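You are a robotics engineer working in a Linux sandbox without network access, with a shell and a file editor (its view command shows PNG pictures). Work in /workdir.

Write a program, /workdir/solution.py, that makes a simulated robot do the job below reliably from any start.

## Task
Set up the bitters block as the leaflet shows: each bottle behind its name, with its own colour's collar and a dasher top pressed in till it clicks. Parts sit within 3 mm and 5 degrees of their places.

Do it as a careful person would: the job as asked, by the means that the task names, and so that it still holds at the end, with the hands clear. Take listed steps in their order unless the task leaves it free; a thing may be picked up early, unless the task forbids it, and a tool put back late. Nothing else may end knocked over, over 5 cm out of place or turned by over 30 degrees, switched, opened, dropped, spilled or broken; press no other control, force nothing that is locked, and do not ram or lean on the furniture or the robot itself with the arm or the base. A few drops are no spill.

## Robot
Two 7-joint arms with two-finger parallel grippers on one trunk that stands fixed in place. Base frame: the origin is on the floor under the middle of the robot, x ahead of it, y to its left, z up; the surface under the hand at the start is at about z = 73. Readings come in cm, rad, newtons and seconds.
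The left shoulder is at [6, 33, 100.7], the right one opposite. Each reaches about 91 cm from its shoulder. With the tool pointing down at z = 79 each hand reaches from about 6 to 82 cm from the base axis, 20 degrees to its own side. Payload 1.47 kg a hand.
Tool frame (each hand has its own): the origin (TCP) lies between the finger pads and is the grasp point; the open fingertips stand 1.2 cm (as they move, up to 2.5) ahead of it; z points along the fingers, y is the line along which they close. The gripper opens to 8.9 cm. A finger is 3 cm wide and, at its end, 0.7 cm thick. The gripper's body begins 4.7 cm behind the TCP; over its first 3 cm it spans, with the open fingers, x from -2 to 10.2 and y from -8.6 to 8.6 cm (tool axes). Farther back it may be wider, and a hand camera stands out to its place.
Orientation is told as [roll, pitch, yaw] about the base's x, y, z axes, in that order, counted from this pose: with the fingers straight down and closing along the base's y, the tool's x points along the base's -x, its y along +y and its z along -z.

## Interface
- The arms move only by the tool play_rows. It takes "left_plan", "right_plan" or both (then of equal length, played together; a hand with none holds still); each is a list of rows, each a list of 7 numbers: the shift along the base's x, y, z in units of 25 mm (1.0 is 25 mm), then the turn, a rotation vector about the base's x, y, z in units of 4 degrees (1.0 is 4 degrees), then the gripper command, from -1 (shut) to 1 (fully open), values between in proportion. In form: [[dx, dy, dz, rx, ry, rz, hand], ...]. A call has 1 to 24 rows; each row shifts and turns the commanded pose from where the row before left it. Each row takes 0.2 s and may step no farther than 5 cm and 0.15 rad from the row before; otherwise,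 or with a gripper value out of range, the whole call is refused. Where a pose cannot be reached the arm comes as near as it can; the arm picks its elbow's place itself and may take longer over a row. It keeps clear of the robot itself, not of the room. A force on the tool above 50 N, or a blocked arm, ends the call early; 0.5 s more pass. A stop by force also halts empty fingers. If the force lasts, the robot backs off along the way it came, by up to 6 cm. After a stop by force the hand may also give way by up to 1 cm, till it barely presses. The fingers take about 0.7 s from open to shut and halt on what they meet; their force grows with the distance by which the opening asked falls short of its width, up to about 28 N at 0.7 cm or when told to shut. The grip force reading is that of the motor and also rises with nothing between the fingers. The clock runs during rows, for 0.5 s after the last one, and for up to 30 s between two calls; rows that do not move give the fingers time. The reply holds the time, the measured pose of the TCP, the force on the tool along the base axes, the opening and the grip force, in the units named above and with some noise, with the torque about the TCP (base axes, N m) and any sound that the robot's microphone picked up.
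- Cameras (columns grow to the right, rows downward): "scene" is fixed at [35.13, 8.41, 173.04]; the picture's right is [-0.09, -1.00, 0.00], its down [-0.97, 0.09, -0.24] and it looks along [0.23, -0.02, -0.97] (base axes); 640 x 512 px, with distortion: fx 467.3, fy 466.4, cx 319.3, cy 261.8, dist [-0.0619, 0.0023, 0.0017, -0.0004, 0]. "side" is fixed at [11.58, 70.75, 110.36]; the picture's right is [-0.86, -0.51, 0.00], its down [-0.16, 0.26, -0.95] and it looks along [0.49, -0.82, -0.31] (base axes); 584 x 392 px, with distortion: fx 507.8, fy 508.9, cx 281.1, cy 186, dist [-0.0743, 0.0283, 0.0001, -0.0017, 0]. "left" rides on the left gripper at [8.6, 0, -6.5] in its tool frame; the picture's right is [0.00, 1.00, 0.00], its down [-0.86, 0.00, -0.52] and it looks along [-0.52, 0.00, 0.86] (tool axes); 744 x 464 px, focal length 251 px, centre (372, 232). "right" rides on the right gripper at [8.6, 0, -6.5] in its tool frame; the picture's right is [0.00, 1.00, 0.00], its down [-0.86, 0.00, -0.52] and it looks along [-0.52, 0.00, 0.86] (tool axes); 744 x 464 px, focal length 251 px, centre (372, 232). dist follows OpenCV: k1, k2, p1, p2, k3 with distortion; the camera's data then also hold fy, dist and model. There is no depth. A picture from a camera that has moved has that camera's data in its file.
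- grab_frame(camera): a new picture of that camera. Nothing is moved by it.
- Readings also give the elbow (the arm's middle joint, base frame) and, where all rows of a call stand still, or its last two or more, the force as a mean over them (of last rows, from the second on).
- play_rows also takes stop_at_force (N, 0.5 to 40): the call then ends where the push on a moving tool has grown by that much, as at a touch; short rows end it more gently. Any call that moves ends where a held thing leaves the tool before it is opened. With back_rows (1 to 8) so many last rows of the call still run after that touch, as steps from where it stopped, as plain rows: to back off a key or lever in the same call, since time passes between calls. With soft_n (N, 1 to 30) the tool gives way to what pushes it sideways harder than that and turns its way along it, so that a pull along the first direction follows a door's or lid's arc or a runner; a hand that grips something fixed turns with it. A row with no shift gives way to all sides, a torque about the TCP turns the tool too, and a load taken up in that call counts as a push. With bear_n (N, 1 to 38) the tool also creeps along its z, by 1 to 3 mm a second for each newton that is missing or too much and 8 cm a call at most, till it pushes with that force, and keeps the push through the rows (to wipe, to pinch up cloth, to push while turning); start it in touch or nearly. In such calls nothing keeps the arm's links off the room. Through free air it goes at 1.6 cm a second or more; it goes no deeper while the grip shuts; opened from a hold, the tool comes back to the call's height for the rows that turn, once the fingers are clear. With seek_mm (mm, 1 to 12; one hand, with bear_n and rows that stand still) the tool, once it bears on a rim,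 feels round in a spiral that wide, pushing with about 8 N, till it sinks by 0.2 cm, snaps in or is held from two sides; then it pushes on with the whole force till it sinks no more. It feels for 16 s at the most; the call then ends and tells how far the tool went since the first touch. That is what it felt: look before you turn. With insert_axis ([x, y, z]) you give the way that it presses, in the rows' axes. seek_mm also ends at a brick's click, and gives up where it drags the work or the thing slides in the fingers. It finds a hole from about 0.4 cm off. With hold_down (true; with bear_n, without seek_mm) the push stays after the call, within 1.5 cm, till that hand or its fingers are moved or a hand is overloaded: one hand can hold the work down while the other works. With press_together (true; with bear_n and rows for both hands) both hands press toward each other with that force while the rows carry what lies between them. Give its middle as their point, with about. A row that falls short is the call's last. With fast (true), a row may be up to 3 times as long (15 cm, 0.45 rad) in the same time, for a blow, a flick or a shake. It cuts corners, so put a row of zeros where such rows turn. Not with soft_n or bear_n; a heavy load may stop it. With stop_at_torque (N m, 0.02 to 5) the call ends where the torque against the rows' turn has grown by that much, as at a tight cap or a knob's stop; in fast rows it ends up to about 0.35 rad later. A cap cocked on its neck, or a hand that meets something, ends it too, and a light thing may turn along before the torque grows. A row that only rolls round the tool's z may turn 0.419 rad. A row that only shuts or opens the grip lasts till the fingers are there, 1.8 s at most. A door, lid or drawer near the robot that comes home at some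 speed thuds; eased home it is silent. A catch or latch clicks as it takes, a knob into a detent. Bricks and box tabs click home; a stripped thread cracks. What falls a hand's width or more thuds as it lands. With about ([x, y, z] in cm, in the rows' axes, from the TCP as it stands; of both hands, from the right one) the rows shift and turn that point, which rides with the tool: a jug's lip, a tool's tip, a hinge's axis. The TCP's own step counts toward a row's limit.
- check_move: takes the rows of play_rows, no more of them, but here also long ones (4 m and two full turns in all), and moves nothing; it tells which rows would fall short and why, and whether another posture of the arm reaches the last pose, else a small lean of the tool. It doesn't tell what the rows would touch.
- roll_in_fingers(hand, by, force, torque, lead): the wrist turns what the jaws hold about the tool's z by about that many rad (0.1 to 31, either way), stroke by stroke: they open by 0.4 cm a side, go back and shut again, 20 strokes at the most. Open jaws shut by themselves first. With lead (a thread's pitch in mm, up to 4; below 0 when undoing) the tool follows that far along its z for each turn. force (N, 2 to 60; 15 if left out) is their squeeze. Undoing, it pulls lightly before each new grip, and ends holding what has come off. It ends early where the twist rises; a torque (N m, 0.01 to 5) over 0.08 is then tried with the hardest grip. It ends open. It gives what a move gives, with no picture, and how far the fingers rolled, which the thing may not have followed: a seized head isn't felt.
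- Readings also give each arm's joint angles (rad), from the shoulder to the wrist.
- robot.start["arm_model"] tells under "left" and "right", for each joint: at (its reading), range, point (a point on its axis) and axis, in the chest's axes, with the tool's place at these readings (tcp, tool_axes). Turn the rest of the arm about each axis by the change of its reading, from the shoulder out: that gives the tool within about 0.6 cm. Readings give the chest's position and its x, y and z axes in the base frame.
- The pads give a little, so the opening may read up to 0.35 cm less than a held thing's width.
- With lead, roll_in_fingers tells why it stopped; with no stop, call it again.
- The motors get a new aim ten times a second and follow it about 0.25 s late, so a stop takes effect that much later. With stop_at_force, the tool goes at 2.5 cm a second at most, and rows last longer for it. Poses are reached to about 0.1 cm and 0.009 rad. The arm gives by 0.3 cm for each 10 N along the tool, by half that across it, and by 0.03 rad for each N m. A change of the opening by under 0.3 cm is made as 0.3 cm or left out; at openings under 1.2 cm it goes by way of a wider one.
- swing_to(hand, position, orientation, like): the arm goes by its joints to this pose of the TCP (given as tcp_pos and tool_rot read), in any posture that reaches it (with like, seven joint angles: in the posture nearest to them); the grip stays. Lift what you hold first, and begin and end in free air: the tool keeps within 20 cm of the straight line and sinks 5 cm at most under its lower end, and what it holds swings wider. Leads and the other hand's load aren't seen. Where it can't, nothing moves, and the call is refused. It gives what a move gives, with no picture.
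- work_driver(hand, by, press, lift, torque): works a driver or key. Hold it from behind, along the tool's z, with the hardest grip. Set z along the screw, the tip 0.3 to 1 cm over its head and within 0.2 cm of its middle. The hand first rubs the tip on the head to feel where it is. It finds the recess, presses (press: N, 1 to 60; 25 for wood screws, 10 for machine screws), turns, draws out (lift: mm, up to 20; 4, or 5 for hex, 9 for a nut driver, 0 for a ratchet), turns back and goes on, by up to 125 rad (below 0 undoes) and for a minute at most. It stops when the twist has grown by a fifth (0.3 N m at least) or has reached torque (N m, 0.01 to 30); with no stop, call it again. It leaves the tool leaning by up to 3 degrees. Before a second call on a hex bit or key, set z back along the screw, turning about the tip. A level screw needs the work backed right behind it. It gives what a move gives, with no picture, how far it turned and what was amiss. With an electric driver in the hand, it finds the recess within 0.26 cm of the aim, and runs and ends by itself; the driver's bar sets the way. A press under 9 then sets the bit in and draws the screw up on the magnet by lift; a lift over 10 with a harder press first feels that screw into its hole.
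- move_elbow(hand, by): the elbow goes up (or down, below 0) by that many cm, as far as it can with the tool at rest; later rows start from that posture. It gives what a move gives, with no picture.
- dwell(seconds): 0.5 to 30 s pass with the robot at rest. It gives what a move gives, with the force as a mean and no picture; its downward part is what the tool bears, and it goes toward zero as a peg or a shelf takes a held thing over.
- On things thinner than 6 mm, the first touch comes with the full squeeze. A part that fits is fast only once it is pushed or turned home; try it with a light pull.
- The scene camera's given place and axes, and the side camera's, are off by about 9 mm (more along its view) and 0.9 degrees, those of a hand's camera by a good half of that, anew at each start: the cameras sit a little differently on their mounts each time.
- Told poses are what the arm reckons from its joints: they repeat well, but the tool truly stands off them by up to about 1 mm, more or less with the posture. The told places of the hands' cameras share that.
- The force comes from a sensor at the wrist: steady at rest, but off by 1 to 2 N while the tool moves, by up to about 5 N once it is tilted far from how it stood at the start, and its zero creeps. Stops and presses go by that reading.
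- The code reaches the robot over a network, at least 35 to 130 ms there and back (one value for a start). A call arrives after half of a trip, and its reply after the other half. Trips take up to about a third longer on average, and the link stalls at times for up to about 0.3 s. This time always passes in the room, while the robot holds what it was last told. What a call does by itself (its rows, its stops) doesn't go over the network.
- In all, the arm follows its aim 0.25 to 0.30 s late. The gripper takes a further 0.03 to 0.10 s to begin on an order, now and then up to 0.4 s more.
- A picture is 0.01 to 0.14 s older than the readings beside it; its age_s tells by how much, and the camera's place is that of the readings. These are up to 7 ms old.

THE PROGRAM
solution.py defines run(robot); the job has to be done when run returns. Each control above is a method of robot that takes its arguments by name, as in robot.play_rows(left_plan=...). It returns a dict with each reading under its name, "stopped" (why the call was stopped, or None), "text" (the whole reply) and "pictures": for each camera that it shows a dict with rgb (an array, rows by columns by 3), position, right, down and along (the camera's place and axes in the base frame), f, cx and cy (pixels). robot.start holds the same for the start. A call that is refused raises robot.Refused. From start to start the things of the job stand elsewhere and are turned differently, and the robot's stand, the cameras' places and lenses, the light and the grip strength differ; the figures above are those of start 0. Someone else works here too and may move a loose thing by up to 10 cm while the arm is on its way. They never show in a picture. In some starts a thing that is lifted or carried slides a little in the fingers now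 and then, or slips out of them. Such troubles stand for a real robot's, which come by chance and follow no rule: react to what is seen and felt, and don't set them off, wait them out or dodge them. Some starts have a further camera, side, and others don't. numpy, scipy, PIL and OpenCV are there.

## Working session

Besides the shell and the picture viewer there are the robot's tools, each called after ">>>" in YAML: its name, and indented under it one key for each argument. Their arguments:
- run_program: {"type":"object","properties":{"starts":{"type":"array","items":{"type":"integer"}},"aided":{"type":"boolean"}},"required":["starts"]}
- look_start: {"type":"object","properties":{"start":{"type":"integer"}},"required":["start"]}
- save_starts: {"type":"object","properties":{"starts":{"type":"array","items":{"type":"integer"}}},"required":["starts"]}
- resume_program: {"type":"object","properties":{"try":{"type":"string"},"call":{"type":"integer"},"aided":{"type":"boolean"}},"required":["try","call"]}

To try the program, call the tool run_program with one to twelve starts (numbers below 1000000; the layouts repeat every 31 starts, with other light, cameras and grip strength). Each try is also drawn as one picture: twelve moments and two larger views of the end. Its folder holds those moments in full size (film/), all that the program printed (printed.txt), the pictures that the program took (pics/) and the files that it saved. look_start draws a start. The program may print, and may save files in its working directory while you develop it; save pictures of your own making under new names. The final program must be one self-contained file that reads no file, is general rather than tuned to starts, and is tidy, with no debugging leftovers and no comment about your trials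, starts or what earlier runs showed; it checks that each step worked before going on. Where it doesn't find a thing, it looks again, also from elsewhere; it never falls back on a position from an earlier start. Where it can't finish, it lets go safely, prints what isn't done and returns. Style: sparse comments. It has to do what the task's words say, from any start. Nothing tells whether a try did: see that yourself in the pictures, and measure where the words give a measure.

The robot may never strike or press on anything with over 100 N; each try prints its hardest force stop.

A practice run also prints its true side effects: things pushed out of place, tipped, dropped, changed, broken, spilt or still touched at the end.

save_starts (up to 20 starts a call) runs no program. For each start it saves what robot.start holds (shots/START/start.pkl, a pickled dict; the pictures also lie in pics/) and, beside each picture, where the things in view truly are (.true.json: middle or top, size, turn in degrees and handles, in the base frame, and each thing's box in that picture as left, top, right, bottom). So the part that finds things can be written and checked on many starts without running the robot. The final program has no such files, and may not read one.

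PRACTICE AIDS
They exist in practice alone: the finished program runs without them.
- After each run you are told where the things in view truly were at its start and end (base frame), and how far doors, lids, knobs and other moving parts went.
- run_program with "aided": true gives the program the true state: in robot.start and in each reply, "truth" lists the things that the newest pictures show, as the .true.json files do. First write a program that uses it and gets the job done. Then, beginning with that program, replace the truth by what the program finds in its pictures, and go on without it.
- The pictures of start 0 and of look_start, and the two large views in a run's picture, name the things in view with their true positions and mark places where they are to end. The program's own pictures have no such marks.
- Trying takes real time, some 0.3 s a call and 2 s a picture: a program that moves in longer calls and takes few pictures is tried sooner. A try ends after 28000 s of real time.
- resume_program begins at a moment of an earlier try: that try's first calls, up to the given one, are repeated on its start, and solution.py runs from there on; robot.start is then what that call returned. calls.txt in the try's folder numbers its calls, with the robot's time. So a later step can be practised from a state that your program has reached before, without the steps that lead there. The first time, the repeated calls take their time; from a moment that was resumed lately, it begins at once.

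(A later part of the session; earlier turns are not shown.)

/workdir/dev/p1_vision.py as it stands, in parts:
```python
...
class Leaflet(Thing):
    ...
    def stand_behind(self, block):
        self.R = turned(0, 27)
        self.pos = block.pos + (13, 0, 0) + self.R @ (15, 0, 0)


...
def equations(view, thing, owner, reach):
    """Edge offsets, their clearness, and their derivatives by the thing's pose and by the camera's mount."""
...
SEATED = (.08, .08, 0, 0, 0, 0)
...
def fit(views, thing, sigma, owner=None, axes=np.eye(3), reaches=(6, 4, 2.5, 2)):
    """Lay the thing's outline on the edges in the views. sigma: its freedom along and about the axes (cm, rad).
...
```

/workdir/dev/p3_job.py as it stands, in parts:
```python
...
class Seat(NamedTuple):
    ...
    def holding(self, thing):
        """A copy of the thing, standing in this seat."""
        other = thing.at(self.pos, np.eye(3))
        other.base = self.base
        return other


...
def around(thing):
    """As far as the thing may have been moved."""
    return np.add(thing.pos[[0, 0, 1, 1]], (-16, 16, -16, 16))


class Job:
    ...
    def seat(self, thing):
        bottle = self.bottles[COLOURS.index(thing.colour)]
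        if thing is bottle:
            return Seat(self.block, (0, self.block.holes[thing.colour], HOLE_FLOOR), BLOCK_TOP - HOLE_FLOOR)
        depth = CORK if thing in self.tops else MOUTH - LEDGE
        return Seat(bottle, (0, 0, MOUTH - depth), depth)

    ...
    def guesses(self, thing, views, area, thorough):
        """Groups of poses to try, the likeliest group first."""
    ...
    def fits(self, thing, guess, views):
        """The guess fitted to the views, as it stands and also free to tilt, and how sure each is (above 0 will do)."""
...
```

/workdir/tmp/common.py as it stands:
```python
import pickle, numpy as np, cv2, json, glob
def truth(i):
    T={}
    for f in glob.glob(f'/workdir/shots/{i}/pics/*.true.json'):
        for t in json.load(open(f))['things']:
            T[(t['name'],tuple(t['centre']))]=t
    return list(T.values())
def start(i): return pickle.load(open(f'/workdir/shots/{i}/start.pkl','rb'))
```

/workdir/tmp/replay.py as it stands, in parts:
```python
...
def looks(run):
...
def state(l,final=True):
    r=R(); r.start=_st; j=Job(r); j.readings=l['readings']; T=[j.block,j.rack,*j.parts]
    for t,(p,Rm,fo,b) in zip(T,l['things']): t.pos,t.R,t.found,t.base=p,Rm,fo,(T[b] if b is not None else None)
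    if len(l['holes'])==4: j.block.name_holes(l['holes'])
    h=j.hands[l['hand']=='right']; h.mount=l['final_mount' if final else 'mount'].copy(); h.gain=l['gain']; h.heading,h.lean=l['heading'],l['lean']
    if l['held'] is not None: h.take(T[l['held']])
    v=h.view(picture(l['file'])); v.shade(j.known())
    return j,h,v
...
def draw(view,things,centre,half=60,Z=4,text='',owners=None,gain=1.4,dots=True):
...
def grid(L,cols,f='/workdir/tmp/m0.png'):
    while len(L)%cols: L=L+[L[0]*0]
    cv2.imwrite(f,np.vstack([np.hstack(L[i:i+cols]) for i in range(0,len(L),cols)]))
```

>>> run_program:
  starts: [7,9,12,13,14,18,0,5,15,16,17,19]
  aided: true

```text
start 7: the program ran to its end; ended at 503 s after 275 calls; force stops 0; side effects: none; picture: runs/015_start7/film.png
truly, at the start (base frame, cm): bitters block middle [64.3, -5.2, 75.0], turned -66.0 degrees; red dasher bottle middle [57.3, -27.2, 78.7], turned -80.0 degrees; red collar middle [44.0, -4.6, 73.6], turned -81.0 degrees; orange dasher bottle middle [69.6, 20.5, 78.7], turned -60.0 degrees; orange collar middle [38.2, 5.7, 73.6], turned -24.0 degrees; green dasher bottle middle [61.5, 20.5, 78.7], turned -14.0 degrees; green collar middle [50.7, 4.7, 73.6], turned -86.0 degrees; blue dasher bottle middle [72.2, -29.9, 78.7], turned -39.0 degrees; blue collar middle [45.3, 9.6, 73.6], turned -126.0 degrees; dasher top middle [49.7, -12.2, 75.7], turned -91.0 degrees; dasher top middle [49.6, -17.0, 75.7], turned -91.0 degrees; dasher top middle [49.5, -21.8, 75.7], turned -91.0 degrees; dasher top middle [49.5, -26.6, 75.7], turned -91.0 degrees; dasher drying rack middle [49.6, -19.4, 74.0], turned -91.0 degrees; tree arm middle [51.7, -43.4, 73.8], turned -88.0 degrees; tree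 arm middle [60.1, -43.3, 73.8], turned -93.0 degrees
truly, at the end (base frame, cm): bitters block middle [64.3, -5.2, 75.0], turned -66.0 degrees; red dasher bottle middle [59.7, 5.0, 80.1], turned 9.0 degrees; red collar middle [59.7, 5.0, 83.6], turned -36.0 degrees; orange dasher bottle middle [62.7, -1.8, 80.1], turned -119.0 degrees; orange collar middle [62.7, -1.8, 83.6], turned 36.0 degrees; green dasher bottle middle [65.8, -8.6, 80.1], turned -73.0 degrees; green collar middle [65.7, -8.6, 83.6], turned -130.0 degrees; blue dasher bottle middle [68.9, -15.3, 80.1], turned -24.0 degrees; blue collar middle [68.9, -15.2, 83.6], turned -25.0 degrees; dasher top middle [59.7, 5.0, 86.5], turned -150.0 degrees; dasher top middle [62.7, -1.8, 86.5], turned -153.0 degrees; dasher top middle [65.8, -8.6, 86.5], turned -47.0 degrees; dasher top middle [68.9, -15.3, 86.6], turned -121.0 degrees; tree arm middle [51.7, -43.4, 73.8], turned -88.0 degrees; tree arm middle [60.1, -43.3, 73.8], turned -93.0 degrees; tree arm middle [51.4, -59.2, 73.8], turned -91.0 degrees
Trouble: the blue top is no longer where it was.
Trouble: the blue top is out of reach.
Trouble: the blue top is out of reach.
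Giving up: a step is left unfinished.
Not done: blue top.

start 9: the program ran to its end; ended at 512 s after 285 calls; force stops 0; side effects: none; picture: runs/015_start9/film.png
truly, at the start (base frame, cm): bitters block middle [66.2, -1.9, 75.0], turned -96.0 degrees; red dasher bottle middle [50.8, -18.1, 78.7], turned -66.0 degrees; red collar middle [56.5, 10.1, 73.6], turned 170.0 degrees; orange dasher bottle middle [72.7, 22.4, 78.7], turned -55.0 degrees; orange collar middle [40.8, 19.8, 73.6], turned -100.0 degrees; green dasher bottle middle [64.2, 20.3, 78.7], turned -64.0 degrees; green collar middle [56.9, -8.2, 73.6], turned -99.0 degrees; blue dasher bottle middle [68.4, -27.2, 78.7], turned -38.0 degrees; blue collar middle [47.6, 15.9, 73.6], turned 136.0 degrees; dasher top middle [39.5, 7.4, 75.7], turned -75.0 degrees; dasher top middle [40.7, 2.7, 75.7], turned -75.0 degrees; dasher top middle [41.9, -1.9, 75.7], turned -75.0 degrees; dasher top middle [43.1, -6.6, 75.7], turned -75.0 degrees; dasher drying rack middle [41.3, 0.4, 74.0], turned -75.0 degrees; tree arm middle [51.7, -38.4, 73.8], turned -88.0 degrees; tree arm middle [60.1, -38.3, 73.8], turned -93.0 degrees
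truly, at the end (base frame, cm): bitters block middle [66.2, -1.9, 75.0], turned -96.0 degrees; red dasher bottle middle [67.3, 9.2, 80.1], turned 9.0 degrees; red collar middle [67.3, 9.2, 83.6], turned -131.0 degrees; orange dasher bottle middle [66.5, 1.8, 80.1], turned -87.0 degrees; orange collar middle [66.6, 1.8, 83.6], turned -175.0 degrees; green dasher bottle middle [65.8, -5.6, 80.1], turned -48.0 degrees; green collar middle [65.7, -5.5, 83.6], turned -157.0 degrees; blue dasher bottle middle [65.1, -12.9, 80.1], turned 37.0 degrees; blue collar middle [65.0, -12.9, 83.6], turned 179.0 degrees; dasher top middle [67.3, 9.2, 86.5], turned -151.0 degrees; dasher top middle [66.5, 1.8, 86.5], turned -163.0 degrees; dasher top middle [65.8, -5.6, 86.5], turned -147.0 degrees; dasher top middle [65.0, -12.9, 86.6], turned -46.0 degrees; tree arm middle [51.7, -38.4, 73.8], turned -88.0 degrees; tree arm middle [60.1, -38.3, 73.8], turned -93.0 degrees; tree arm middle [51.4, -54.2, 73.8], turned -91.0 degrees
Trouble: the orange bottle is not in the fingers.
Trouble: the blue top is out of reach.
Trouble: the blue top is out of reach.
Giving up: a step is left unfinished.
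Not done: blue top.

start 12: the program ran to its end; ended at 409 s after 207 calls; force stops 0; side effects: none; picture: runs/015_start12/film.png
truly, at the start (base frame, cm): bitters block middle [65.7, 10.5, 75.0], turned -104.0 degrees; red dasher bottle middle [52.8, -15.9, 78.7], turned -75.0 degrees; red collar middle [47.5, 20.1, 73.6], turned -109.0 degrees; orange dasher bottle middle [68.6, 34.4, 78.7], turned -49.0 degrees; orange collar middle [38.5, 28.6, 73.6], turned -112.0 degrees; green dasher bottle middle [59.5, 35.1, 78.7], turned -31.0 degrees; green collar middle [53.6, 15.9, 73.6], turned 133.0 degrees; blue dasher bottle middle [64.9, -11.2, 78.7], turned -114.0 degrees; blue collar middle [51.1, 31.8, 73.6], turned -109.0 degrees; dasher top middle [49.3, 5.7, 75.7], turned -103.0 degrees; dasher top middle [48.2, 1.0, 75.7], turned -103.0 degrees; dasher top middle [47.1, -3.6, 75.7], turned -103.0 degrees; dasher top middle [46.0, -8.3, 75.7], turned -103.0 degrees; dasher drying rack middle [47.7, -1.3, 74.0], turned -103.0 degrees; tree arm middle [51.7, -28.4, 73.8], turned -88.0 degrees; tree arm middle [60.1, -28.3, 73.8], turned -93.0 degrees
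truly, at the end (base frame, cm): bitters block middle [65.7, 10.5, 75.0], turned -104.0 degrees; red dasher bottle middle [68.5, 21.4, 80.1], turned 1.0 degrees; red collar middle [68.4, 21.4, 83.6], turned -3.0 degrees; orange dasher bottle middle [66.7, 14.0, 80.1], turned -123.0 degrees; orange collar middle [66.7, 14.1, 83.6], turned -81.0 degrees; green dasher bottle middle [64.8, 6.9, 80.1], turned -121.0 degrees; green collar middle [64.9, 6.9, 83.6], turned 42.0 degrees; blue dasher bottle middle [63.0, -0.2, 80.1], turned -129.0 degrees; blue collar middle [63.0, -0.2, 83.6], turned 175.0 degrees; dasher top middle [49.3, 5.7, 75.7], turned -103.0 degrees; dasher top middle [48.2, 1.0, 75.7], turned -103.0 degrees; dasher top middle [47.1, -3.6, 75.7], turned -103.0 degrees; dasher top middle [46.0, -8.3, 75.7], turned -103.0 degrees; tree arm middle [51.4, -44.2, 73.8], turned -91.0 degrees; tree arm middle [60.6, -44.1, 73.8], turned -87.0 degrees; tree arm middle [51.7, -28.4, 73.8], turned -88.0 degrees
Trouble: the red collar is no longer where it was.
Trouble: the green bottle is no longer where it was.
Trouble: the blue collar is no longer where it was.
Trouble: the blue collar is out of reach.
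Trouble: the blue collar is out of reach.
Giving up: a step is left unfinished.
Not done: blue collar, red top, orange top, green top, blue top.

start 13: the program ran to its end; ended at 1808 s after 793 calls; force stops 0; side effects: none; picture: runs/015_start13/film.png
truly, at the start (base frame, cm): bitters block middle [68.1, -9.7, 75.0], turned -105.0 degrees; red dasher bottle middle [63.0, -31.0, 78.7], turned -88.0 degrees; red collar middle [56.1, 0.4, 73.6], turned -94.0 degrees; orange dasher bottle middle [75.6, 15.9, 78.7], turned -53.0 degrees; orange collar middle [48.1, 2.5, 73.6], turned 140.0 degrees; green dasher bottle middle [64.9, 15.2, 78.7], turned -11.0 degrees; green collar middle [53.1, -19.8, 73.6], turned -78.0 degrees; blue dasher bottle middle [71.6, -34.3, 78.7], turned -169.0 degrees; blue collar middle [53.3, 10.0, 73.6], turned -110.0 degrees; dasher top middle [45.7, -7.4, 75.7], turned -83.0 degrees; dasher top middle [46.3, -12.2, 75.7], turned -83.0 degrees; dasher top middle [46.9, -17.0, 75.7], turned -83.0 degrees; dasher top middle [47.5, -21.7, 75.7], turned -83.0 degrees; dasher drying rack middle [46.6, -14.6, 74.0], turned -83.0 degrees
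truly, at the end (base frame, cm): bitters block middle [68.1, -9.7, 75.0], turned -105.0 degrees; red dasher bottle middle [71.1, 1.1, 80.1], turned -92.0 degrees; red collar middle [71.1, 1.1, 83.6], turned -152.0 degrees; orange dasher bottle middle [69.1, -6.1, 80.1], turned -108.0 degrees; orange collar middle [69.2, -6.0, 83.6], turned -171.0 degrees; green dasher bottle middle [67.3, -13.2, 80.1], turned 14.0 degrees; green collar middle [67.3, -13.3, 83.6], turned -107.0 degrees; blue dasher bottle middle [65.3, -20.4, 80.1], turned -136.0 degrees; blue collar middle [65.3, -20.3, 83.6], turned 130.0 degrees; dasher top middle [69.1, -6.1, 86.5], turned 22.0 degrees; dasher top middle [46.8, -12.0, 75.7], turned -17.0 degrees; dasher top middle [67.3, -13.2, 86.5], turned -158.0 degrees; dasher top middle [65.3, -20.4, 86.5], turned -127.0 degrees; tree arm middle [56.7, -48.3, 73.8], turned -88.0 degrees; tree arm middle [65.1, -48.3, 73.8], turned -93.0 degrees; tree arm middle [56.4, -64.2, 73.8], turned -91.0 degrees
Trouble: the blue bottle is not in the fingers.
Trouble: the red top is out of reach.
Trouble: the orange top is out of reach.
Trouble: the blue bottle is no longer where it was.
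Trouble: the blue bottle is nowhere to be seen.
Trouble: the red bottle is no longer where it was.
Trouble: the red bottle is no longer where it was.
Trouble: the red bottle is no longer where it was.
Trouble: the red bottle is no longer where it was.
Trouble: the red bottle is no longer where it was.
Trouble: the red bottle is no longer where it was.
Trouble: the red bottle is no longer where it was.
Trouble: the red bottle is nowhere to be seen.
Trouble: the orange bottle is no longer where it was.
Trouble: the orange top is not in the fingers.
Trouble: the orange bottle is no longer where it was.
Trouble: the orange bottle is no longer where it was.
Trouble: the orange top did not go in.
Giving up: a step is left unfinished.
Not done: red top.

start 14: the program ran to its end; ended at 1814 s after 778 calls; force stops 0; side effects: none; picture: runs/015_start14/film.png
truly, at the start (base frame, cm): bitters block middle [66.9, 4.8, 75.0], turned -79.0 degrees; red dasher bottle middle [62.8, -16.9, 78.7], turned 91.0 degrees; red collar middle [49.9, 14.0, 73.6], turned -175.0 degrees; orange dasher bottle middle [71.7, 25.9, 78.7], turned -78.0 degrees; orange collar middle [52.0, 30.8, 73.6], turned 21.0 degrees; green dasher bottle middle [60.9, 30.7, 78.7], turned -53.0 degrees; green collar middle [55.5, 15.9, 73.6], turned -76.0 degrees; blue dasher bottle middle [72.2, -17.9, 78.7], turned -51.0 degrees; blue collar middle [49.8, 21.8, 73.6], turned -101.0 degrees; dasher top middle [47.7, 5.8, 75.7], turned -96.0 degrees; dasher top middle [47.2, 1.0, 75.7], turned -96.0 degrees; dasher top middle [46.7, -3.7, 75.7], turned -96.0 degrees; dasher top middle [46.2, -8.5, 75.7], turned -96.0 degrees; dasher drying rack middle [46.9, -1.3, 74.0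], turned -96.0 degrees
truly, at the end (base frame, cm): bitters block middle [66.9, 5.0, 75.0], turned -79.0 degrees; red dasher bottle middle [64.7, 15.8, 80.1], turned 80.0 degrees; red collar middle [64.7, 15.8, 83.6], turned -131.0 degrees; orange dasher bottle middle [66.2, 8.6, 80.1], turned -95.0 degrees; orange collar middle [66.2, 8.6, 83.6], turned -40.0 degrees; green dasher bottle middle [67.6, 1.4, 80.1], turned -49.0 degrees; green collar middle [67.6, 1.4, 83.6], turned -157.0 degrees; blue dasher bottle middle [69.1, -5.8, 80.1], turned -19.0 degrees; blue collar middle [69.1, -5.8, 83.6], turned -83.0 degrees; dasher top middle [67.6, 1.4, 86.6], turned -119.0 degrees; dasher top middle [48.5, 1.7, 75.7], turned 137.0 degrees; dasher top middle [66.2, 8.6, 86.5], turned -158.0 degrees; dasher top middle [69.1, -5.8, 86.5], turned -39.0 degrees; tree arm middle [56.4, -49.2, 73.8], turned -91.0 degrees; tree arm middle [56.7, -33.4, 73.8], turned -88.0 degrees; tree arm middle [65.6, -49.2, 73.8], turned -87.0 degrees
Trouble: the green bottle is no longer where it was.
Trouble: the red bottle is no longer where it was.
Trouble: the red top is out of reach.
Trouble: the orange top did not go in.
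Trouble: the orange top did not go in.
Trouble: the orange top did not go in.
Trouble: the orange top did not go in.
Trouble: the orange top did not go in.
Trouble: the orange bottle is no longer where it was.
Trouble: the orange top did not go in.
Trouble: the orange top did not go in.
Trouble: the orange top did not go in.
Trouble: the orange top did not go in.
Trouble: the orange top did not go in.
Trouble: the blue bottle is no longer where it was.
Trouble: the blue bottle is nowhere to be seen.
Trouble: the red top is out of reach.
Trouble: the orange top did not go in.
Trouble: the orange top did not go in.
Trouble: the orange top did not go in.
Trouble: the orange top did not go in.
Trouble: the orange top did not go in.
Trouble: the orange top did not go in.
Trouble: the orange bottle is no longer where it was.
Trouble: the orange bottle is no longer where it was.
Trouble: the orange top did not go in.
Trouble: the orange top did not go in.
Trouble: the orange top did not go in.
Trouble: the orange top did not go in.
Giving up: a step is left unfinished.
Not done: red top, orange top.

start 18: the program ran to its end; ended at 877 s after 411 calls; force stops 0; side effects: none; picture: runs/015_start18/film.png
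truly, at the start (base frame, cm): bitters block middle [68.1, 3.4, 75.0], turned -84.0 degrees; red dasher bottle middle [61.7, -19.2, 78.7], turned 99.0 degrees; red collar middle [47.6, 5.8, 73.6], turned -14.0 degrees; orange dasher bottle middle [78.1, 28.2, 78.7], turned -97.0 degrees; orange collar middle [57.2, 27.0, 73.6], turned -73.0 degrees; green dasher bottle middle [64.6, 26.9, 78.7], turned -75.0 degrees; green collar middle [53.1, 11.9, 73.6], turned -111.0 degrees; blue dasher bottle middle [69.3, -19.3, 78.7], turned -15.0 degrees; blue collar middle [47.3, 16.4, 73.6], turned -72.0 degrees; dasher top middle [56.4, -1.5, 74.4], turned -34.0 degrees; dasher top middle [52.0, -8.9, 75.7], turned -122.0 degrees; dasher top middle [49.5, -13.0, 75.7], turned -122.0 degrees; dasher top middle [47.0, -17.1, 75.7], turned -122.0 degrees; dasher drying rack middle [50.8, -11.0, 74.0], turned -122.0 degrees; tree arm middle [56.7, -33.3, 73.8], turned -88.0 degrees; tree arm middle [65.1, -33.3, 73.8], turned -93.0 degrees
truly, at the end (base frame, cm): bitters block middle [68.1, 3.4, 75.0], turned -84.0 degrees; red dasher bottle middle [66.9, 14.5, 80.1], turned 175.0 degrees; red collar middle [66.9, 14.4, 83.6], turned 47.0 degrees; orange dasher bottle middle [67.6, 7.1, 80.1], turned -114.0 degrees; orange collar middle [67.7, 7.0, 83.6], turned -149.0 degrees; green dasher bottle middle [68.5, -0.3, 80.1], turned -140.0 degrees; green collar middle [68.5, -0.4, 83.6], turned -68.0 degrees; blue dasher bottle middle [69.3, -7.6, 80.1], turned 15.0 degrees; blue collar middle [69.2, -7.6, 83.6], turned -56.0 degrees; dasher top middle [56.5, -1.6, 74.4], turned -37.0 degrees; dasher top middle [66.9, 14.5, 86.5], turned -130.0 degrees; dasher top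 middle [67.6, 7.1, 86.5], turned -45.0 degrees; dasher top middle [68.5, -0.3, 86.5], turned -67.0 degrees; tree arm middle [56.4, -49.2, 73.8], turned -91.0 degrees; tree arm middle [56.7, -33.3, 73.8], turned -88.0 degrees; tree arm middle [65.6, -49.1, 73.8], turned -87.0 degrees
Trouble: the red bottle is no longer where it was.
Trouble: the red bottle is nowhere to be seen.
Trouble: the orange bottle is no longer where it was.
Trouble: the green bottle is no longer where it was.
Trouble: the blue top is out of reach.
Trouble: the blue top is out of reach.
Giving up: a step is left unfinished.
Not done: blue top.

start 0: the program ran to its end; ended at 1048 s after 475 calls; force stops 0; side effects: none; picture: runs/015_start0/film.png
truly, at the start (base frame, cm): bitters block middle [65.4, -1.2, 75.0], turned -81.0 degrees; red dasher bottle middle [59.4, -25.6, 78.7], turned -93.0 degrees; red collar middle [42.4, 3.4, 73.6], turned -107.0 degrees; orange dasher bottle middle [69.4, 23.9, 78.7], turned -91.0 degrees; orange collar middle [49.7, 22.3, 73.6], turned -101.0 degrees; green dasher bottle middle [58.0, 21.6, 78.7], turned -29.0 degrees; green collar middle [47.6, 8.2, 73.6], turned 7.0 degrees; blue dasher bottle middle [67.1, -24.1, 78.7], turned -17.0 degrees; blue collar middle [55.2, 14.2, 73.6], turned -122.0 degrees; dasher top middle [50.3, -1.7, 74.4], turned 152.0 degrees; dasher top middle [51.3, -15.0, 75.7], turned -103.0 degrees; dasher top middle [50.2, -19.7, 75.7], turned -103.0 degrees; dasher top middle [49.1, -24.3, 75.7], turned -103.0 degrees; dasher drying rack middle [50.8, -17.3, 74.0], turned -103.0 degrees; tree arm middle [51.7, -38.4, 73.8], turned -88.0 degrees; tree arm middle [60.1, -38.3, 73.8], turned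 -93.0 degrees
truly, at the end (base frame, cm): bitters block middle [68.0, -1.0, 75.0], turned -75.0 degrees; red dasher bottle middle [65.2, 9.7, 80.1], turned -132.0 degrees; red collar middle [65.2, 9.7, 83.6], turned -56.0 degrees; orange dasher bottle middle [67.0, 2.6, 80.1], turned -105.0 degrees; orange collar middle [67.0, 2.7, 83.6], turned -69.0 degrees; green dasher bottle middle [69.0, -4.6, 80.1], turned -75.0 degrees; green collar middle [69.1, -4.6, 83.6], turned 33.0 degrees; blue dasher bottle middle [70.9, -11.8, 80.1], turned -44.0 degrees; blue collar middle [70.9, -11.8, 83.6], turned -120.0 degrees; dasher top middle [52.9, -10.3, 75.7], turned -31.0 degrees; dasher top middle [65.2, 9.7, 86.5], turned -159.0 degrees; dasher top middle [67.0, 2.6, 86.5], turned -141.0 degrees; dasher top middle [69.0, -4.6, 86.6], turned -31.0 degrees; tree arm middle [51.7, -38.4, 73.8], turned -88.0 degrees; tree arm middle [60.1, -38.3, 73.8], turned -93.0 degrees; tree arm middle [51.4, -54.2, 73.8], turned -91.0 degrees
Trouble: the green collar is not in the fingers.
Trouble: the orange top is out of reach.
Trouble: the green top is out of reach.
Trouble: the blue top is no longer where it was.
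Trouble: the blue top is no longer where it was.
Trouble: the blue top is out of reach.
Trouble: the orange bottle is no longer where it was.
Trouble: the orange top did not go in.
Trouble: the orange top did not go in.
Trouble: the orange top did not go in.
Trouble: the orange top did not go in.
Trouble: the orange top did not go in.
Trouble: the orange top did not go in.
Trouble: the orange top did not go in.
Trouble: the orange top did not go in.
Trouble: the orange top did not go in.
Trouble: the orange top did not go in.
Trouble: the orange top did not go in.
Trouble: the green top is out of reach.
Trouble: the blue top is out of reach.
Giving up: a step is left unfinished.
Not done: orange top, green top, blue top.

start 5: the program ran to its end; ended at 882 s after 404 calls; force stops 0; side effects: none; picture: runs/015_start5/film.png
truly, at the start (base frame, cm): bitters block middle [63.6, 3.8, 75.0], turned -87.0 degrees; red dasher bottle middle [59.3, -21.5, 78.7], turned -86.0 degrees; red collar middle [53.8, 13.9, 73.6], turned -113.0 degrees; orange dasher bottle middle [68.9, 30.2, 78.7], turned -79.0 degrees; orange collar middle [47.5, 14.3, 73.6], turned -72.0 degrees; green dasher bottle middle [58.7, 25.4, 78.7], turned -107.0 degrees; green collar middle [49.8, 8.2, 73.6], turned -102.0 degrees; blue dasher bottle middle [69.1, -18.1, 78.7], turned -21.0 degrees; blue collar middle [42.4, 13.5, 73.6], turned -94.0 degrees; dasher top middle [46.4, 0.2, 75.7], turned -78.0 degrees; dasher top middle [47.4, -4.5, 75.7], turned -78.0 degrees; dasher top middle [48.4, -9.2, 75.7], turned -78.0 degrees; dasher top middle [49.4, -13.9, 75.7], turned -78.0 degrees; dasher drying rack middle [47.9, -6.9, 74.0], turned -78.0 degrees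; tree arm middle [51.7, -33.4, 73.8], turned -88.0 degrees
truly, at the end (base frame, cm): bitters block middle [63.6, 3.8, 75.0], turned -87.0 degrees; red dasher bottle middle [63.1, 15.0, 80.1], turned -86.0 degrees; red collar middle [63.1, 15.0, 83.6], turned -69.0 degrees; orange dasher bottle middle [63.4, 7.6, 80.1], turned -49.0 degrees; orange collar middle [63.4, 7.6, 83.6], turned -71.0 degrees; green dasher bottle middle [63.9, 0.1, 80.1], turned -76.0 degrees; green collar middle [63.8, 0.2, 83.6], turned -72.0 degrees; blue dasher bottle middle [64.4, -7.2, 80.1], turned -4.0 degrees; blue collar middle [64.4, -7.2, 83.6], turned -155.0 degrees; dasher top middle [63.1, 15.0, 86.5], turned -123.0 degrees; dasher top middle [63.4, 7.6, 86.5], turned -138.0 degrees; dasher top middle [63.9, 0.1, 86.5], turned -138.0 degrees; dasher top middle [64.3, -7.2, 86.6], turned -139.0 degrees; tree arm middle [51.4, -49.2, 73.8], turned -91.0 degrees; tree arm middle [51.7, -33.4, 73.8], turned -88.0 degrees; tree arm middle [60.6, -49.1, 73.8], turned -87.0 degrees
Trouble: the red bottle is no longer where it was.
Trouble: the orange bottle is no longer where it was.
Trouble: the green bottle is no longer where it was.
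Trouble: the blue bottle is no longer where it was.
Trouble: the blue top is out of reach.
Trouble: the blue top is out of reach.
Giving up: a step is left unfinished.
Not done: blue top.

start 15: the program ran to its end; ended at 462 s after 276 calls; force stops 0; side effects: none; picture: runs/015_start15/film.png
truly, at the start (base frame, cm): bitters block middle [64.9, -0.4, 75.0], turned -96.0 degrees; red dasher bottle middle [59.7, -21.8, 78.7], turned 98.0 degrees; red collar middle [52.3, 9.7, 73.6], turned -59.0 degrees; orange dasher bottle middle [76.7, 23.3, 78.7], turned -84.0 degrees; orange collar middle [45.6, 21.6, 73.6], turned -114.0 degrees; green dasher bottle middle [67.8, 23.4, 78.7], turned -76.0 degrees; green collar middle [47.6, 2.1, 73.6], turned -150.0 degrees; blue dasher bottle middle [67.7, -22.2, 78.7], turned 35.0 degrees; blue collar middle [43.4, 11.4, 73.6], turned -72.0 degrees; dasher top middle [45.3, -5.0, 75.7], turned -92.0 degrees; dasher top middle [45.1, -9.8, 75.7], turned -92.0 degrees; dasher top middle [45.0, -14.6, 75.7], turned -92.0 degrees; dasher top middle [44.8, -19.4, 75.7], turned -92.0 degrees; dasher drying rack middle [45.1, -12.2, 74.0], turned -92.0 degrees; tree arm middle [51.7, -38.4, 73.8], turned -88.0 degrees; tree arm middle [60.1, -38.3, 73.8], turned -93.0 degrees
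truly, at the end (base frame, cm): bitters block middle [64.9, -0.4, 75.0], turned -96.0 degrees; red dasher bottle middle [66.3, 10.7, 80.1], turned 83.0 degrees; red collar middle [66.3, 10.7, 83.6], turned -102.0 degrees; orange dasher bottle middle [65.4, 3.3, 80.1], turned -83.0 degrees; orange collar middle [65.4, 3.3, 83.6], turned -99.0 degrees; green dasher bottle middle [64.6, -4.0, 80.1], turned -61.0 degrees; green collar middle [64.6, -4.0, 83.6], turned -91.0 degrees; blue dasher bottle middle [63.7, -11.5, 80.1], turned 96.0 degrees; blue collar middle [63.8, -11.5, 83.6], turned -132.0 degrees; dasher top middle [66.3, 10.7, 86.5], turned -153.0 degrees; dasher top middle [65.4, 3.3, 86.5], turned -153.0 degrees; dasher top middle [64.6, -4.0, 86.5], turned -152.0 degrees; dasher top middle [63.7, -11.5, 86.5], turned -121.0 degrees; tree arm middle [51.7, -38.4, 73.8], turned -88.0 degrees; tree arm middle [60.1, -38.3, 73.8], turned -93.0 degrees; tree arm middle [51.4, -54.2, 73.8], turned -91.0 degrees
The bitters block is set up.

start 16: the program ran to its end; ended at 528 s after 281 calls; force stops 0; side effects: none; picture: runs/015_start16/film.png
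truly, at the start (base frame, cm): bitters block middle [62.8, -7.2, 75.0], turned -81.0 degrees; red dasher bottle middle [60.7, -32.0, 78.7], turned -98.0 degrees; red collar middle [46.2, 3.3, 73.6], turned -100.0 degrees; orange dasher bottle middle [66.5, 17.2, 78.7], turned -92.0 degrees; orange collar middle [50.1, 16.2, 73.6], turned -15.0 degrees; green dasher bottle middle [59.1, 15.4, 78.7], turned -10.0 degrees; green collar middle [52.6, 3.7, 73.6], turned -105.0 degrees; blue dasher bottle middle [68.0, -28.5, 78.7], turned -15.0 degrees; blue collar middle [52.4, -1.8, 73.6], turned -88.0 degrees; dasher top middle [49.4, -11.0, 75.7], turned -84.0 degrees; dasher top middle [50.0, -15.8, 75.7], turned -84.0 degrees; dasher top middle [50.5, -20.6, 75.7], turned -84.0 degrees; dasher top middle [51.1, -25.3, 75.7], turned -84.0 degrees; dasher drying rack middle [50.2, -18.2, 74.0], turned -84.0 degrees; tree arm middle [51.7, -43.4, 73.8], turned -88.0 degrees; tree arm middle [60.1, -43.3, 73.8], turned -93.0 degrees
truly, at the end (base frame, cm): bitters block middle [62.8, -7.2, 75.0], turned -81.0 degrees; red dasher bottle middle [61.0, 3.8, 80.1], turned -90.0 degrees; red collar middle [61.0, 3.7, 83.6], turned 16.0 degrees; orange dasher bottle middle [62.1, -3.6, 80.1], turned -137.0 degrees; orange collar middle [62.2, -3.6, 83.6], turned -91.0 degrees; green dasher bottle middle [63.4, -10.8, 80.1], turned 20.0 degrees; green collar middle [63.4, -10.9, 83.6], turned -138.0 degrees; blue dasher bottle middle [64.6, -18.1, 80.1], turned 57.0 degrees; blue collar middle [64.6, -18.1, 83.6], turned -151.0 degrees; dasher top middle [61.0, 3.8, 86.5], turned -38.0 degrees; dasher top middle [62.1, -3.6, 86.5], turned -23.0 degrees; dasher top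 middle [63.4, -10.8, 86.6], turned -39.0 degrees; dasher top middle [64.6, -18.1, 86.5], turned -49.0 degrees; tree arm middle [51.7, -43.4, 73.8], turned -88.0 degrees; tree arm middle [60.1, -43.3, 73.8], turned -93.0 degrees; tree arm middle [51.4, -59.2, 73.8], turned -91.0 degrees
Trouble: the green top is out of reach.
Trouble: the green top is out of reach.
Giving up: a step is left unfinished.
Not done: green top.

start 17: the program ran to its end; ended at 289 s after 153 calls; force stops 0; side effects: none; picture: runs/015_start17/film.png
truly, at the start (base frame, cm): bitters block middle [65.5, -5.8, 75.0], turned -104.0 degrees; red dasher bottle middle [58.2, -26.3, 78.7], turned 178.0 degrees; red collar middle [46.0, 0.3, 73.6], turned -94.0 degrees; orange dasher bottle middle [70.4, 18.5, 78.7], turned -51.0 degrees; orange collar middle [51.3, 6.1, 73.6], turned -77.0 degrees; green dasher bottle middle [56.9, 15.6, 78.7], turned -77.0 degrees; green collar middle [51.8, -6.2, 73.6], turned -23.0 degrees; blue dasher bottle middle [68.3, -28.6, 78.7], turned 155.0 degrees; blue collar middle [38.7, 0.9, 73.6], turned -1.0 degrees; dasher top middle [46.1, -13.4, 75.7], turned -82.0 degrees; dasher top middle [46.8, -18.2, 75.7], turned -82.0 degrees; dasher top middle [47.4, -22.9, 75.7], turned -82.0 degrees; dasher top middle [48.1, -27.7, 75.7], turned -82.0 degrees; dasher drying rack middle [47.1, -20.5, 74.0], turned -82.0 degrees; tree arm middle [51.7, -43.4, 73.8], turned -88.0 degrees; tree arm middle [60.1, -43.3, 73.8], turned -93.0 degrees
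truly, at the end (base frame, cm): bitters block middle [65.5, -5.8, 75.0], turned -104.0 degrees; red dasher bottle middle [68.2, 5.0, 80.1], turned -123.0 degrees; red collar middle [68.1, 5.1, 83.6], turned -169.0 degrees; orange dasher bottle middle [66.4, -2.2, 80.1], turned -51.0 degrees; orange collar middle [66.4, -2.2, 83.6], turned -36.0 degrees; green dasher bottle middle [64.7, -9.5, 80.1], turned -123.0 degrees; green collar middle [64.7, -9.4, 83.6], turned 50.0 degrees; blue dasher bottle middle [63.0, -16.6, 80.1], turned 170.0 degrees; blue collar middle [63.0, -16.6, 83.6], turned -1.0 degrees; dasher top middle [46.1, -13.4, 75.7], turned -82.0 degrees; dasher top middle [46.8, -18.2, 75.7], turned -82.0 degrees; dasher top middle [47.4, -22.9, 75.7], turned -82.0 degrees; dasher top middle [48.1, -27.7, 75.7], turned -82.0 degrees; tree arm middle [51.7, -43.4, 73.8], turned -88.0 degrees; tree arm middle [60.1, -43.3, 73.8], turned -93.0 degrees; tree arm middle [51.4, -59.2, 73.8], turned -91.0 degrees
Trouble: the blue collar is out of reach.
Trouble: the blue collar is out of reach.
Giving up: a step is left unfinished.
Not done: blue collar, red top, orange top, green top, blue top.

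start 19: the program ran to its end; ended at 460 s after 269 calls; force stops 0; side effects: none; picture: runs/015_start19/film.png
truly, at the start (base frame, cm): bitters block middle [62.0, -8.0, 75.0], turned -80.0 degrees; red dasher bottle middle [55.4, -30.8, 78.7], turned -72.0 degrees; red collar middle [49.8, 4.2, 73.6], turned -89.0 degrees; orange dasher bottle middle [68.4, 18.8, 78.7], turned -82.0 degrees; orange collar middle [41.7, 9.7, 73.6], turned -85.0 degrees; green dasher bottle middle [56.9, 18.6, 78.7], turned -44.0 degrees; green collar middle [49.0, -1.7, 73.6], turned -76.0 degrees; blue dasher bottle middle [66.9, -32.4, 78.7], turned -117.0 degrees; blue collar middle [51.2, 10.9, 73.6], turned -60.0 degrees; dasher top middle [45.5, -8.6, 75.7], turned -79.0 degrees; dasher top middle [46.4, -13.4, 75.7], turned -79.0 degrees; dasher top middle [47.3, -18.1, 75.7], turned -79.0 degrees; dasher top middle [48.2, -22.8, 75.7], turned -79.0 degrees; dasher drying rack middle [46.8, -15.7, 74.0], turned -79.0 degrees; tree arm middle [51.7, -43.4, 73.8], turned -88.0 degrees
truly, at the end (base frame, cm): bitters block middle [62.0, -8.0, 75.0], turned -80.0 degrees; red dasher bottle middle [60.2, 2.9, 80.1], turned -15.0 degrees; red collar middle [60.1, 2.9, 83.6], turned -75.0 degrees; orange dasher bottle middle [61.4, -4.3, 80.1], turned -113.0 degrees; orange collar middle [61.5, -4.2, 83.6], turned 171.0 degrees; green dasher bottle middle [62.6, -11.7, 80.1], turned -31.0 degrees; green collar middle [62.6, -11.8, 83.6], turned -64.0 degrees; blue dasher bottle middle [63.9, -19.0, 80.1], turned -39.0 degrees; blue collar middle [63.9, -19.0, 83.6], turned -107.0 degrees; dasher top middle [60.2, 2.9, 86.5], turned -141.0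 degrees; dasher top middle [61.4, -4.3, 86.5], turned -124.0 degrees; dasher top middle [62.6, -11.7, 86.5], turned -36.0 degrees; dasher top middle [63.9, -19.0, 86.5], turned -37.0 degrees; tree arm middle [51.7, -43.4, 73.8], turned -88.0 degrees; tree arm middle [60.1, -43.3, 73.8], turned -93.0 degrees; tree arm middle [51.4, -59.2, 73.8], turned -91.0 degrees
The bitters block is set up.
```

```bash
cd /workdir; for s in 17 16 7; do echo == $s; grep -n -B14 -m1 TROUBLE runs/015_start$s/log.txt | cut -c1-260; done
```

```text
== 17
308- 275.2   #146 play r 4  [ 62.81 -16.32  89.94] F [-0.2  0.5  0.2] w 3.15 j [-0.   0.3  0.4  2.  -0.5  0.7  1. ] 
309- 277.0   #147 play r 1  [ 62.8  -16.48  89.88] F [-0.3  0.3  0.2] w 3.15 j [-0.1  0.3  0.4  2.  -0.5  0.7  1. ] 
310- 277.9   #148 play r 1  [ 62.79 -16.38  89.89] F [-0.4  0.4  0.1] w 3.15 j [-0.   0.3  0.4  2.  -0.5  0.7  1. ] 
311- 278.7   #149 play r 16 {'stop_at_force': 6} [ 62.89 -16.37  86.11] F [-0.2  0.3  0.6] w 3.15 j [-0.   0.4  0.4  2.  -0.6  0.6  1. ] {'stopped': 'row 16 (right hand): touch'}
312- 282.6  lowered True [0.06 0.03 0.06] heading -15 lean 21 (6.7s)
313- 282.6   #150 play r 1  [ 62.89 -16.37  86.1 ] F [-0.3  0.3  0.4] w 4.56 j [-0.   0.4  0.4  2.  -0.6  0.6  1. ] 
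314- 283.7   #151 play r 3  [ 62.81 -16.35  90.31] F [-0.4  0.4  0.1] w 4.56 j [-0.   0.3  0.4  2.  -0.5  0.7  1. ] 
315- 284.9   look k=41
316- 284.9  sight block 0.08 [65.33 -5.74 73.  ] None q ([0.46], 1) err [-0.17  0.06  0.  ] tilt 0/0 (0.1s)
317- 284.9  sight blue bottle 0.28 [ 62.87 -16.47  74.4 ] block q ([0.61], 1) err [-0.13  0.13  0.  ] tilt 0/0 (0.1s)
318- 284.9  sight blue collar 0.33 [ 58.13 -15.94  74.2 ] None q ([0.72, 0.71, 0.71, 0.69], 16) err [-5.2   0.28 -8.98] tilt 50/0 (0.4s)
319- 284.9 PLAN blue collar to blue bottle tilt 0: inf None w None heading 0 slant 0 (0.1s)
320- 284.9 PLAN blue collar to None tilt 0: inf None w None heading 0 slant 0 (0.2s)
321- 284.9 PLAN blue collar to None tilt 90: inf None w None heading 0 slant 0 (0.1s)
322: 284.9 TROUBLE pick the blue collar is out of reach
== 16
497- 456.1   look k=64
498- 456.1  sight block 0.61 [62.68 -7.24 73.  ] None q ([0.99], 1) err [-0.12 -0.04  0.  ] tilt 0/0 (0.0s)
499- 456.1  sight green bottle -0.02 [ 54.8  -10.17  75.  ] None q ([0.68, 0.68, 0.38, 0.36], 60) err [-3.68 -0.45 -2.42] tilt 62/0 (0.9s)
500- 456.1  sight green top 0.19 [ 63.32 -10.83  84.4 ] green bottle q ([0.67], 1) err [-0.08 -0.03 -0.1 ] tilt 0/0 (0.0s)
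501- 456.1   #243 play l 2  [ 63.21 -10.65  93.31] F [ 0.1 -0.4  0.6] w 3.67 j [ 0.8  0.6 -0.2  1.5  0.3  0.6 -0.3] 
502- 458.3   look k=65
503- 458.3  sight block 0.62 [62.7  -7.22 73.  ] None q ([1.0], 1) err [-0.1  -0.02  0.  ] tilt 0/0 (0.0s)
504- 458.3  sight green bottle 0.02 [ 54.68 -10.25  75.  ] None q ([0.79, 0.79, 0.4, 0.38], 58) err [-3.81 -0.52 -2.42] tilt 62/0 (1.3s)
505- 458.3  sight green top 0.05 [62.23 -6.36 79.41] None q ([0.46, 0.44, 0.43, 0.41], 31) err [-1.29  2.66 -8.3 ] tilt 122/0 (1.1s)
506- 458.3  sight green top 0.11 [62.12 -6.66 79.41] None q ([0.49, 0.43], 2) err [-1.34  2.36 -8.3 ] tilt 122/0 (0.0s)
507- 458.3  pressed False (9.2s)
508- 458.3 PLAN green top to green bottle tilt 0: inf None w None heading 0 slant 0 (0.1s)
509- 458.3 PLAN green top to rack tilt 0: inf None w None heading 0 slant 0 (0.1s)
510- 458.3 PLAN green top to None tilt 67: inf None w None heading 0 slant 0 (0.2s)
511: 458.3 TROUBLE pick the green top is out of reach
== 7
517- 454.0   look k=66
518- 454.0  sight block 0.62 [64.13 -5.24 73.  ] None q ([1.0], 1) err [-0.17 -0.04  0.  ] tilt 0/0 (0.0s)
519- 454.0  sight blue bottle -0.07 [ 59.83 -17.38  76.9 ] None q ([0.77, 0.77, 0.39, 0.36], 56) err [-3.54 -1.41 -2.01] tilt 78/0 (0.9s)
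520- 454.0  sight blue top 0.12 [ 68.82 -15.4   84.4 ] blue bottle q ([0.6], 1) err [-0.08 -0.1  -0.1 ] tilt 0/0 (0.0s)
521- 454.0   #260 play l 2  [ 68.56 -15.17  95.89] F [ 0.1 -0.5  0.4] w 3.67 j [ 0.5  0.8  0.2  1.1 -0.1  0.7 -0.1] 
522- 456.2   look k=67
523- 456.2  sight block 0.59 [64.15 -5.26 73.  ] None q ([0.97], 1) err [-0.15 -0.06  0.  ] tilt 0/0 (0.1s)
524- 456.2  sight blue bottle -0.02 [ 60.11 -17.7   79.2 ] None q ([0.76, 0.76, 0.39, 0.37], 56) err [-3.29 -1.46  0.29] tilt 78/0 (2.0s)
525- 456.2  sight blue top 0.21 [ 68.78 -15.36  84.4 ] blue bottle q ([0.69], 1) err [-0.12 -0.06 -0.1 ] tilt 0/0 (0.1s)
526- 456.2   #262 play l 2  [ 68.51 -15.04  93.38] F [-0.1 -0.6  0.5] w 3.67 j [ 0.5  0.8  0.2  1.2 -0.1  0.6 -0.1] 
527- 458.2   look k=68
528- 458.2  sight block 0.59 [64.15 -5.28 73.  ] None q ([0.97], 1) err [-0.15 -0.08  0.  ] tilt 0/0 (0.0s)
529- 458.2  sight blue bottle 0.03 [ 60.65 -17.09  75.  ] None q ([0.73, 0.73, 0.41, 0.41], 56) err [-3.24 -1.28 -2.42] tilt 62/0 (0.8s)
530- 458.2  sight blue top -0.01 [61.48 -6.35 79.41] None q ([0.37, 0.36, 0.34, 0.32], 17) err [-3.89  0.52 -8.2 ] tilt 122/0 (0.8s)
531: 458.2 TROUBLE press the blue top is no longer where it was
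```

```bash
cd /workdir; cat tmp/replay.py; for s in 12 5 18 14; do echo == $s; grep -n -B8 -m1 TROUBLE runs/015_start$s/log.txt | cut -c1-260; done
```

```text
import sys; sys.path.insert(0,'/workdir/dev')
import sol; from sol import *; import pickle,glob,json,time
from common import start
np.set_printoptions(precision=2,suppress=True,linewidth=200,legacy='1.25')
class R: pass
_st=start(0)
def looks(run):
    d='/workdir/runs/'+run; L=[]
    with open(d+'/looks.pkl','rb') as f:
        while True:
            try: L.append(pickle.load(f))
            except EOFError: break
    F=[f for f in sorted(glob.glob(d+'/pics/*.png'),key=lambda f:int(f.split('/')[-1].split('_')[0])) if not f.split('/')[-1].startswith('000')]
    for l,f in zip(L,F): l['file']=f; assert l['hand'] in f
    for h in ('left','right'):
        m=[l for l in L if l['hand']==h]
        for l in m: l['final_mount']=m[-1]['mount']
    return L
def picture(f):
    p=json.load(open(f[:-3]+'json')); p['rgb']=cv2.imread(f)[:,:,::-1]; return p
def state(l,final=True):
    r=R(); r.start=_st; j=Job(r); j.readings=l['readings']; T=[j.block,j.rack,*j.parts]
    for t,(p,Rm,fo,b) in zip(T,l['things']): t.pos,t.R,t.found,t.base=p,Rm,fo,(T[b] if b is not None else None)
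    if len(l['holes'])==4: j.block.name_holes(l['holes'])
    h=j.hands[l['hand']=='right']; h.mount=l['final_mount' if final else 'mount'].copy(); h.gain=l['gain']; h.heading,h.lean=l['heading'],l['lean']
    if l['held'] is not None: h.take(T[l['held']])
    v=h.view(picture(l['file'])); v.shade(j.known())
    return j,h,v
def true(l,t):
    nm={Block:'bitters block',Rack:'dasher drying rack',Bottle:f'{t.colour} dasher bottle',Collar:f'{t.colour} collar',Top:'dasher top'}[type(t)]
    mid=t.world([0,0,{Block:2,Rack:1,Bottle:5.7,Collar:.65,Top:2.1}[type(t)]])
    c=[x for x in l['truth'] if x['name']==nm]
    if not c: return np.full(3,np.nan)
    x=min(c,key=lambda x:np.linalg.norm(mid-x['centre'])); return mid-x['centre']
def draw(view,things,centre,half=60,Z=4,text='',owners=None,gain=1.4,dots=True):
    im=np.clip(view.img*gain,0,255).astype(np.uint8)[:,:,::-1]
    lo=np.round(view.project(np.array(centre,float))[0]-half)
    out=cv2.warpAffine(im,np.array([[Z,0,-lo[0]*Z],[0,Z,-lo[1]*Z]],float),(int(2*half*Z),)*2,flags=cv2.INTER_CUBIC)
    for th,ow in zip(things,owners or things):
        for part in th.parts:
            o=view.outline(th,part,ow)
            if o is None or not dots: continue
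            off,cl=view.edges(o[0],o[1],part.look,2.5)
            for p,n,f,c in zip(o[0],o[1],off,cl):
                cv2.circle(out,tuple(np.int32((p-lo)*Z)),1,(255,255,0) if c>.5 and abs(f)<1 else (255,0,255),-1)
    out=np.ascontiguousarray(out[::-1,::-1]); cv2.putText(out,text,(4,16),0,.5,(0,255,255),1); return out
def grid(L,cols,f='/workdir/tmp/m0.png'):
    while len(L)%cols: L=L+[L[0]*0]
    cv2.imwrite(f,np.vstack([np.hstack(L[i:i+cols]) for i in range(0,len(L),cols)]))
== 12
216- 187.0   #103 play l 16 {'stop_at_force': 6} [68.42 21.3  86.05] F [-1.  -0.2  0.1] w 3.17 j [ 0.7  0.5 -0.5  1.8  0.2  0.5  0.4] {'stopped': 'row 16 (left hand): touch'}
217- 190.8  lowered True [0.03 0.   0.07] heading 15 lean 21 (5.4s)
218- 190.8   #104 play l 1  [68.42 21.3  86.04] F [-0.7  0.  -0.5] w 4.44 j [ 0.7  0.5 -0.5  1.8  0.2  0.5  0.4] 
219- 191.7   #105 play l 3  [68.37 21.25 90.32] F [-0.7 -0.2 -0.3] w 4.44 j [ 0.7  0.5 -0.5  1.8  0.1  0.6  0.4] 
220- 192.9   look k=29
221- 192.9  sight block 0.16 [65.79 10.54 73.  ] None q ([0.54], 1) err [0.09 0.04 0.  ] tilt 0/0 (0.0s)
222- 192.9  sight red bottle 0.22 [68.47 21.31 74.4 ] block q ([0.55], 1) err [-0.03 -0.09  0.  ] tilt 0/0 (0.0s)
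223- 192.9  sight red collar -0.01 [68.47 21.29 83.  ] red bottle q ([0.58, 0.5, 0.5, 0.49], 61) err [ 0.07 -0.11  0.05] tilt 0/0 (0.8s)
224: 192.9 TROUBLE attempt the red collar is no longer where it was
== 5
371- 323.6   #177 play r 1  [46.41  0.1  78.01] F [-0.1  0.2  0. ] w 2.48 j [ 0.6  0.4  0.   2.2  0.9  0.4 -1.8] 
372- 324.7  picked True [-1.8  -0.01  4.03] (11.6s)
373- 324.7  way z [81, 81, 81, 81, 81, 81, 84, 86, 94] via [53.22  6.03] lean 26 (1.5s)
374- 324.7   #178 play r 20  [60.02 11.95 93.55] F [-0.1 -0.2 -0.1] w 2.48 j [ 1.1  0.6 -0.5  1.6  0.5  0.6 -0.4] 
375- 330.1   look k=47
376- 330.1  in hand [-1.8  -0.06  4.  ] axis [ 0.44  0.   -0.9 ] q ([0.68, 0.67, 0.66, 0.66], 12) err [-0.01  0.09  0.07] tilt 0/0 (0.2s)
377- 330.1  sight block 0.54 [63.71  3.98 73.  ] None q ([0.92], 1) err [0.11 0.18 0.  ] tilt 0/0 (0.0s)
378- 330.1  sight red bottle -0.11 [55.76  9.26 79.2 ] None q ([0.59, 0.59, 0.27, 0.26], 58) err [-3.09 -2.13  0.29] tilt 78/0 (1.9s)
379: 330.1 TROUBLE attempt the red bottle is no longer where it was
== 18
377- 332.8  picked True [-1.44  0.    4.15] (8.1s)
378- 332.8  way z [81, 81, 81, 81, 81, 81, 84, 89, 93] via [57.77  3.69] lean 20 (0.7s)
379- 332.8   #185 play l 24  [63.44 16.23 92.9 ] F [ 0.4 -0.1 -0.6] w 2.48 j [-0.1  0.3  0.4  2.  -0.   0.6 -0.2] 
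380- 339.0   #186 play l 2  [63.51 16.35 93.49] F [ 0.   0.  -0.3] w 2.48 j [-0.1  0.3  0.4  2.  -0.   0.6 -0.2] 
381- 340.2   look k=48
382- 340.2  in hand [-1.47  0.01  4.14] axis [ 0.34 -0.   -0.94] q ([0.7, 0.7, 0.68, 0.67], 12) err [ 0.04  0.03 -0.01] tilt 0/0 (0.2s)
383- 340.2  sight block 0.39 [68.18  3.41 73.  ] None q ([0.77], 1) err [0.08 0.01 0.  ] tilt 0/0 (0.0s)
384- 340.2  sight red bottle -0.10 [61.83 20.84 76.7 ] None q ([0.49, 0.49, 0.28, 0.25], 56) err [-1.78  2.52 -0.72] tilt 62/0 (1.0s)
385: 340.2 TROUBLE attempt the red bottle is no longer where it was
== 14
303- 275.2   #145 play l 15 {'stop_at_force': 6} [67.57  1.32 85.94] F [ 0.4 -0.6  0.3] w 3.13 j [-0.   0.7  0.6  1.6 -0.6  0.6  0.3] {'stopped': 'row 15 (left hand): touch'}
304- 278.9  lowered True [ 0.03 -0.08 -0.  ] heading -30 lean 22 (5.1s)
305- 278.9   #146 play l 1  [67.57  1.32 85.93] F [ 0.5 -0.7  0. ] w 4.51 j [-0.   0.7  0.6  1.6 -0.6  0.6  0.3] 
306- 279.9   #147 play l 3  [67.49  1.39 90.34] F [ 0.6 -0.5 -0.3] w 4.51 j [-0.   0.7  0.6  1.6 -0.6  0.7  0.3] 
307- 281.1   look k=37
308- 281.1  sight block 0.50 [66.86  4.95 73.  ] None q ([0.88], 1) err [-0.04 -0.05  0.  ] tilt 0/0 (0.0s)
309- 281.1  sight green bottle -0.10 [59.12  0.63 79.2 ] None q ([0.57, 0.57, 0.3, 0.28], 70) err [-2.9  -0.64  0.29] tilt 78/0 (1.3s)
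310- 281.1  sight green collar -0.00 [64.04 -1.31 78.55] None q ([0.53, 0.53, 0.49, 0.49], 59) err [-3.55 -1.96 -5.05] tilt 90/0 (0.7s)
311: 281.1 TROUBLE attempt the green bottle is no longer where it was
```

```bash
cd /workdir/tmp; cat > d1.py <<'E'
from replay import *
out=[]
for run,k,name in (('015_start17',41,'blue collar'),('015_start12',29,'red collar'),('015_start14',37,'green collar')):
    l=looks(run)[k]; j,h,v=state(l); j.leaflet.stand_behind(j.block)
    t=[p for p in j.parts if str(p)==name][0]
    s=j.seat(t).holding(t); f,q=fit([v],s,SEATED,t)
    out.append(draw(v,[f],f.pos,60,4,f'{run} seat {q:.2f}',[t]))
    t.found=False
    best=[]
    for gs in j.guesses(t,[v],around(t),True):
        for g in gs:
            if not g.base: best+=list(j.fits(t,g,[v]))
    su,f=max(best,key=lambda b:b[0])
    n=len(equations(v,f,t,2)[0])
    out.append(draw(v,[f],f.pos,60,4,f'false {su:.2f} n {n}',[t]))
grid(out,2)
E
python d1.py
```

```text
(no output)
```

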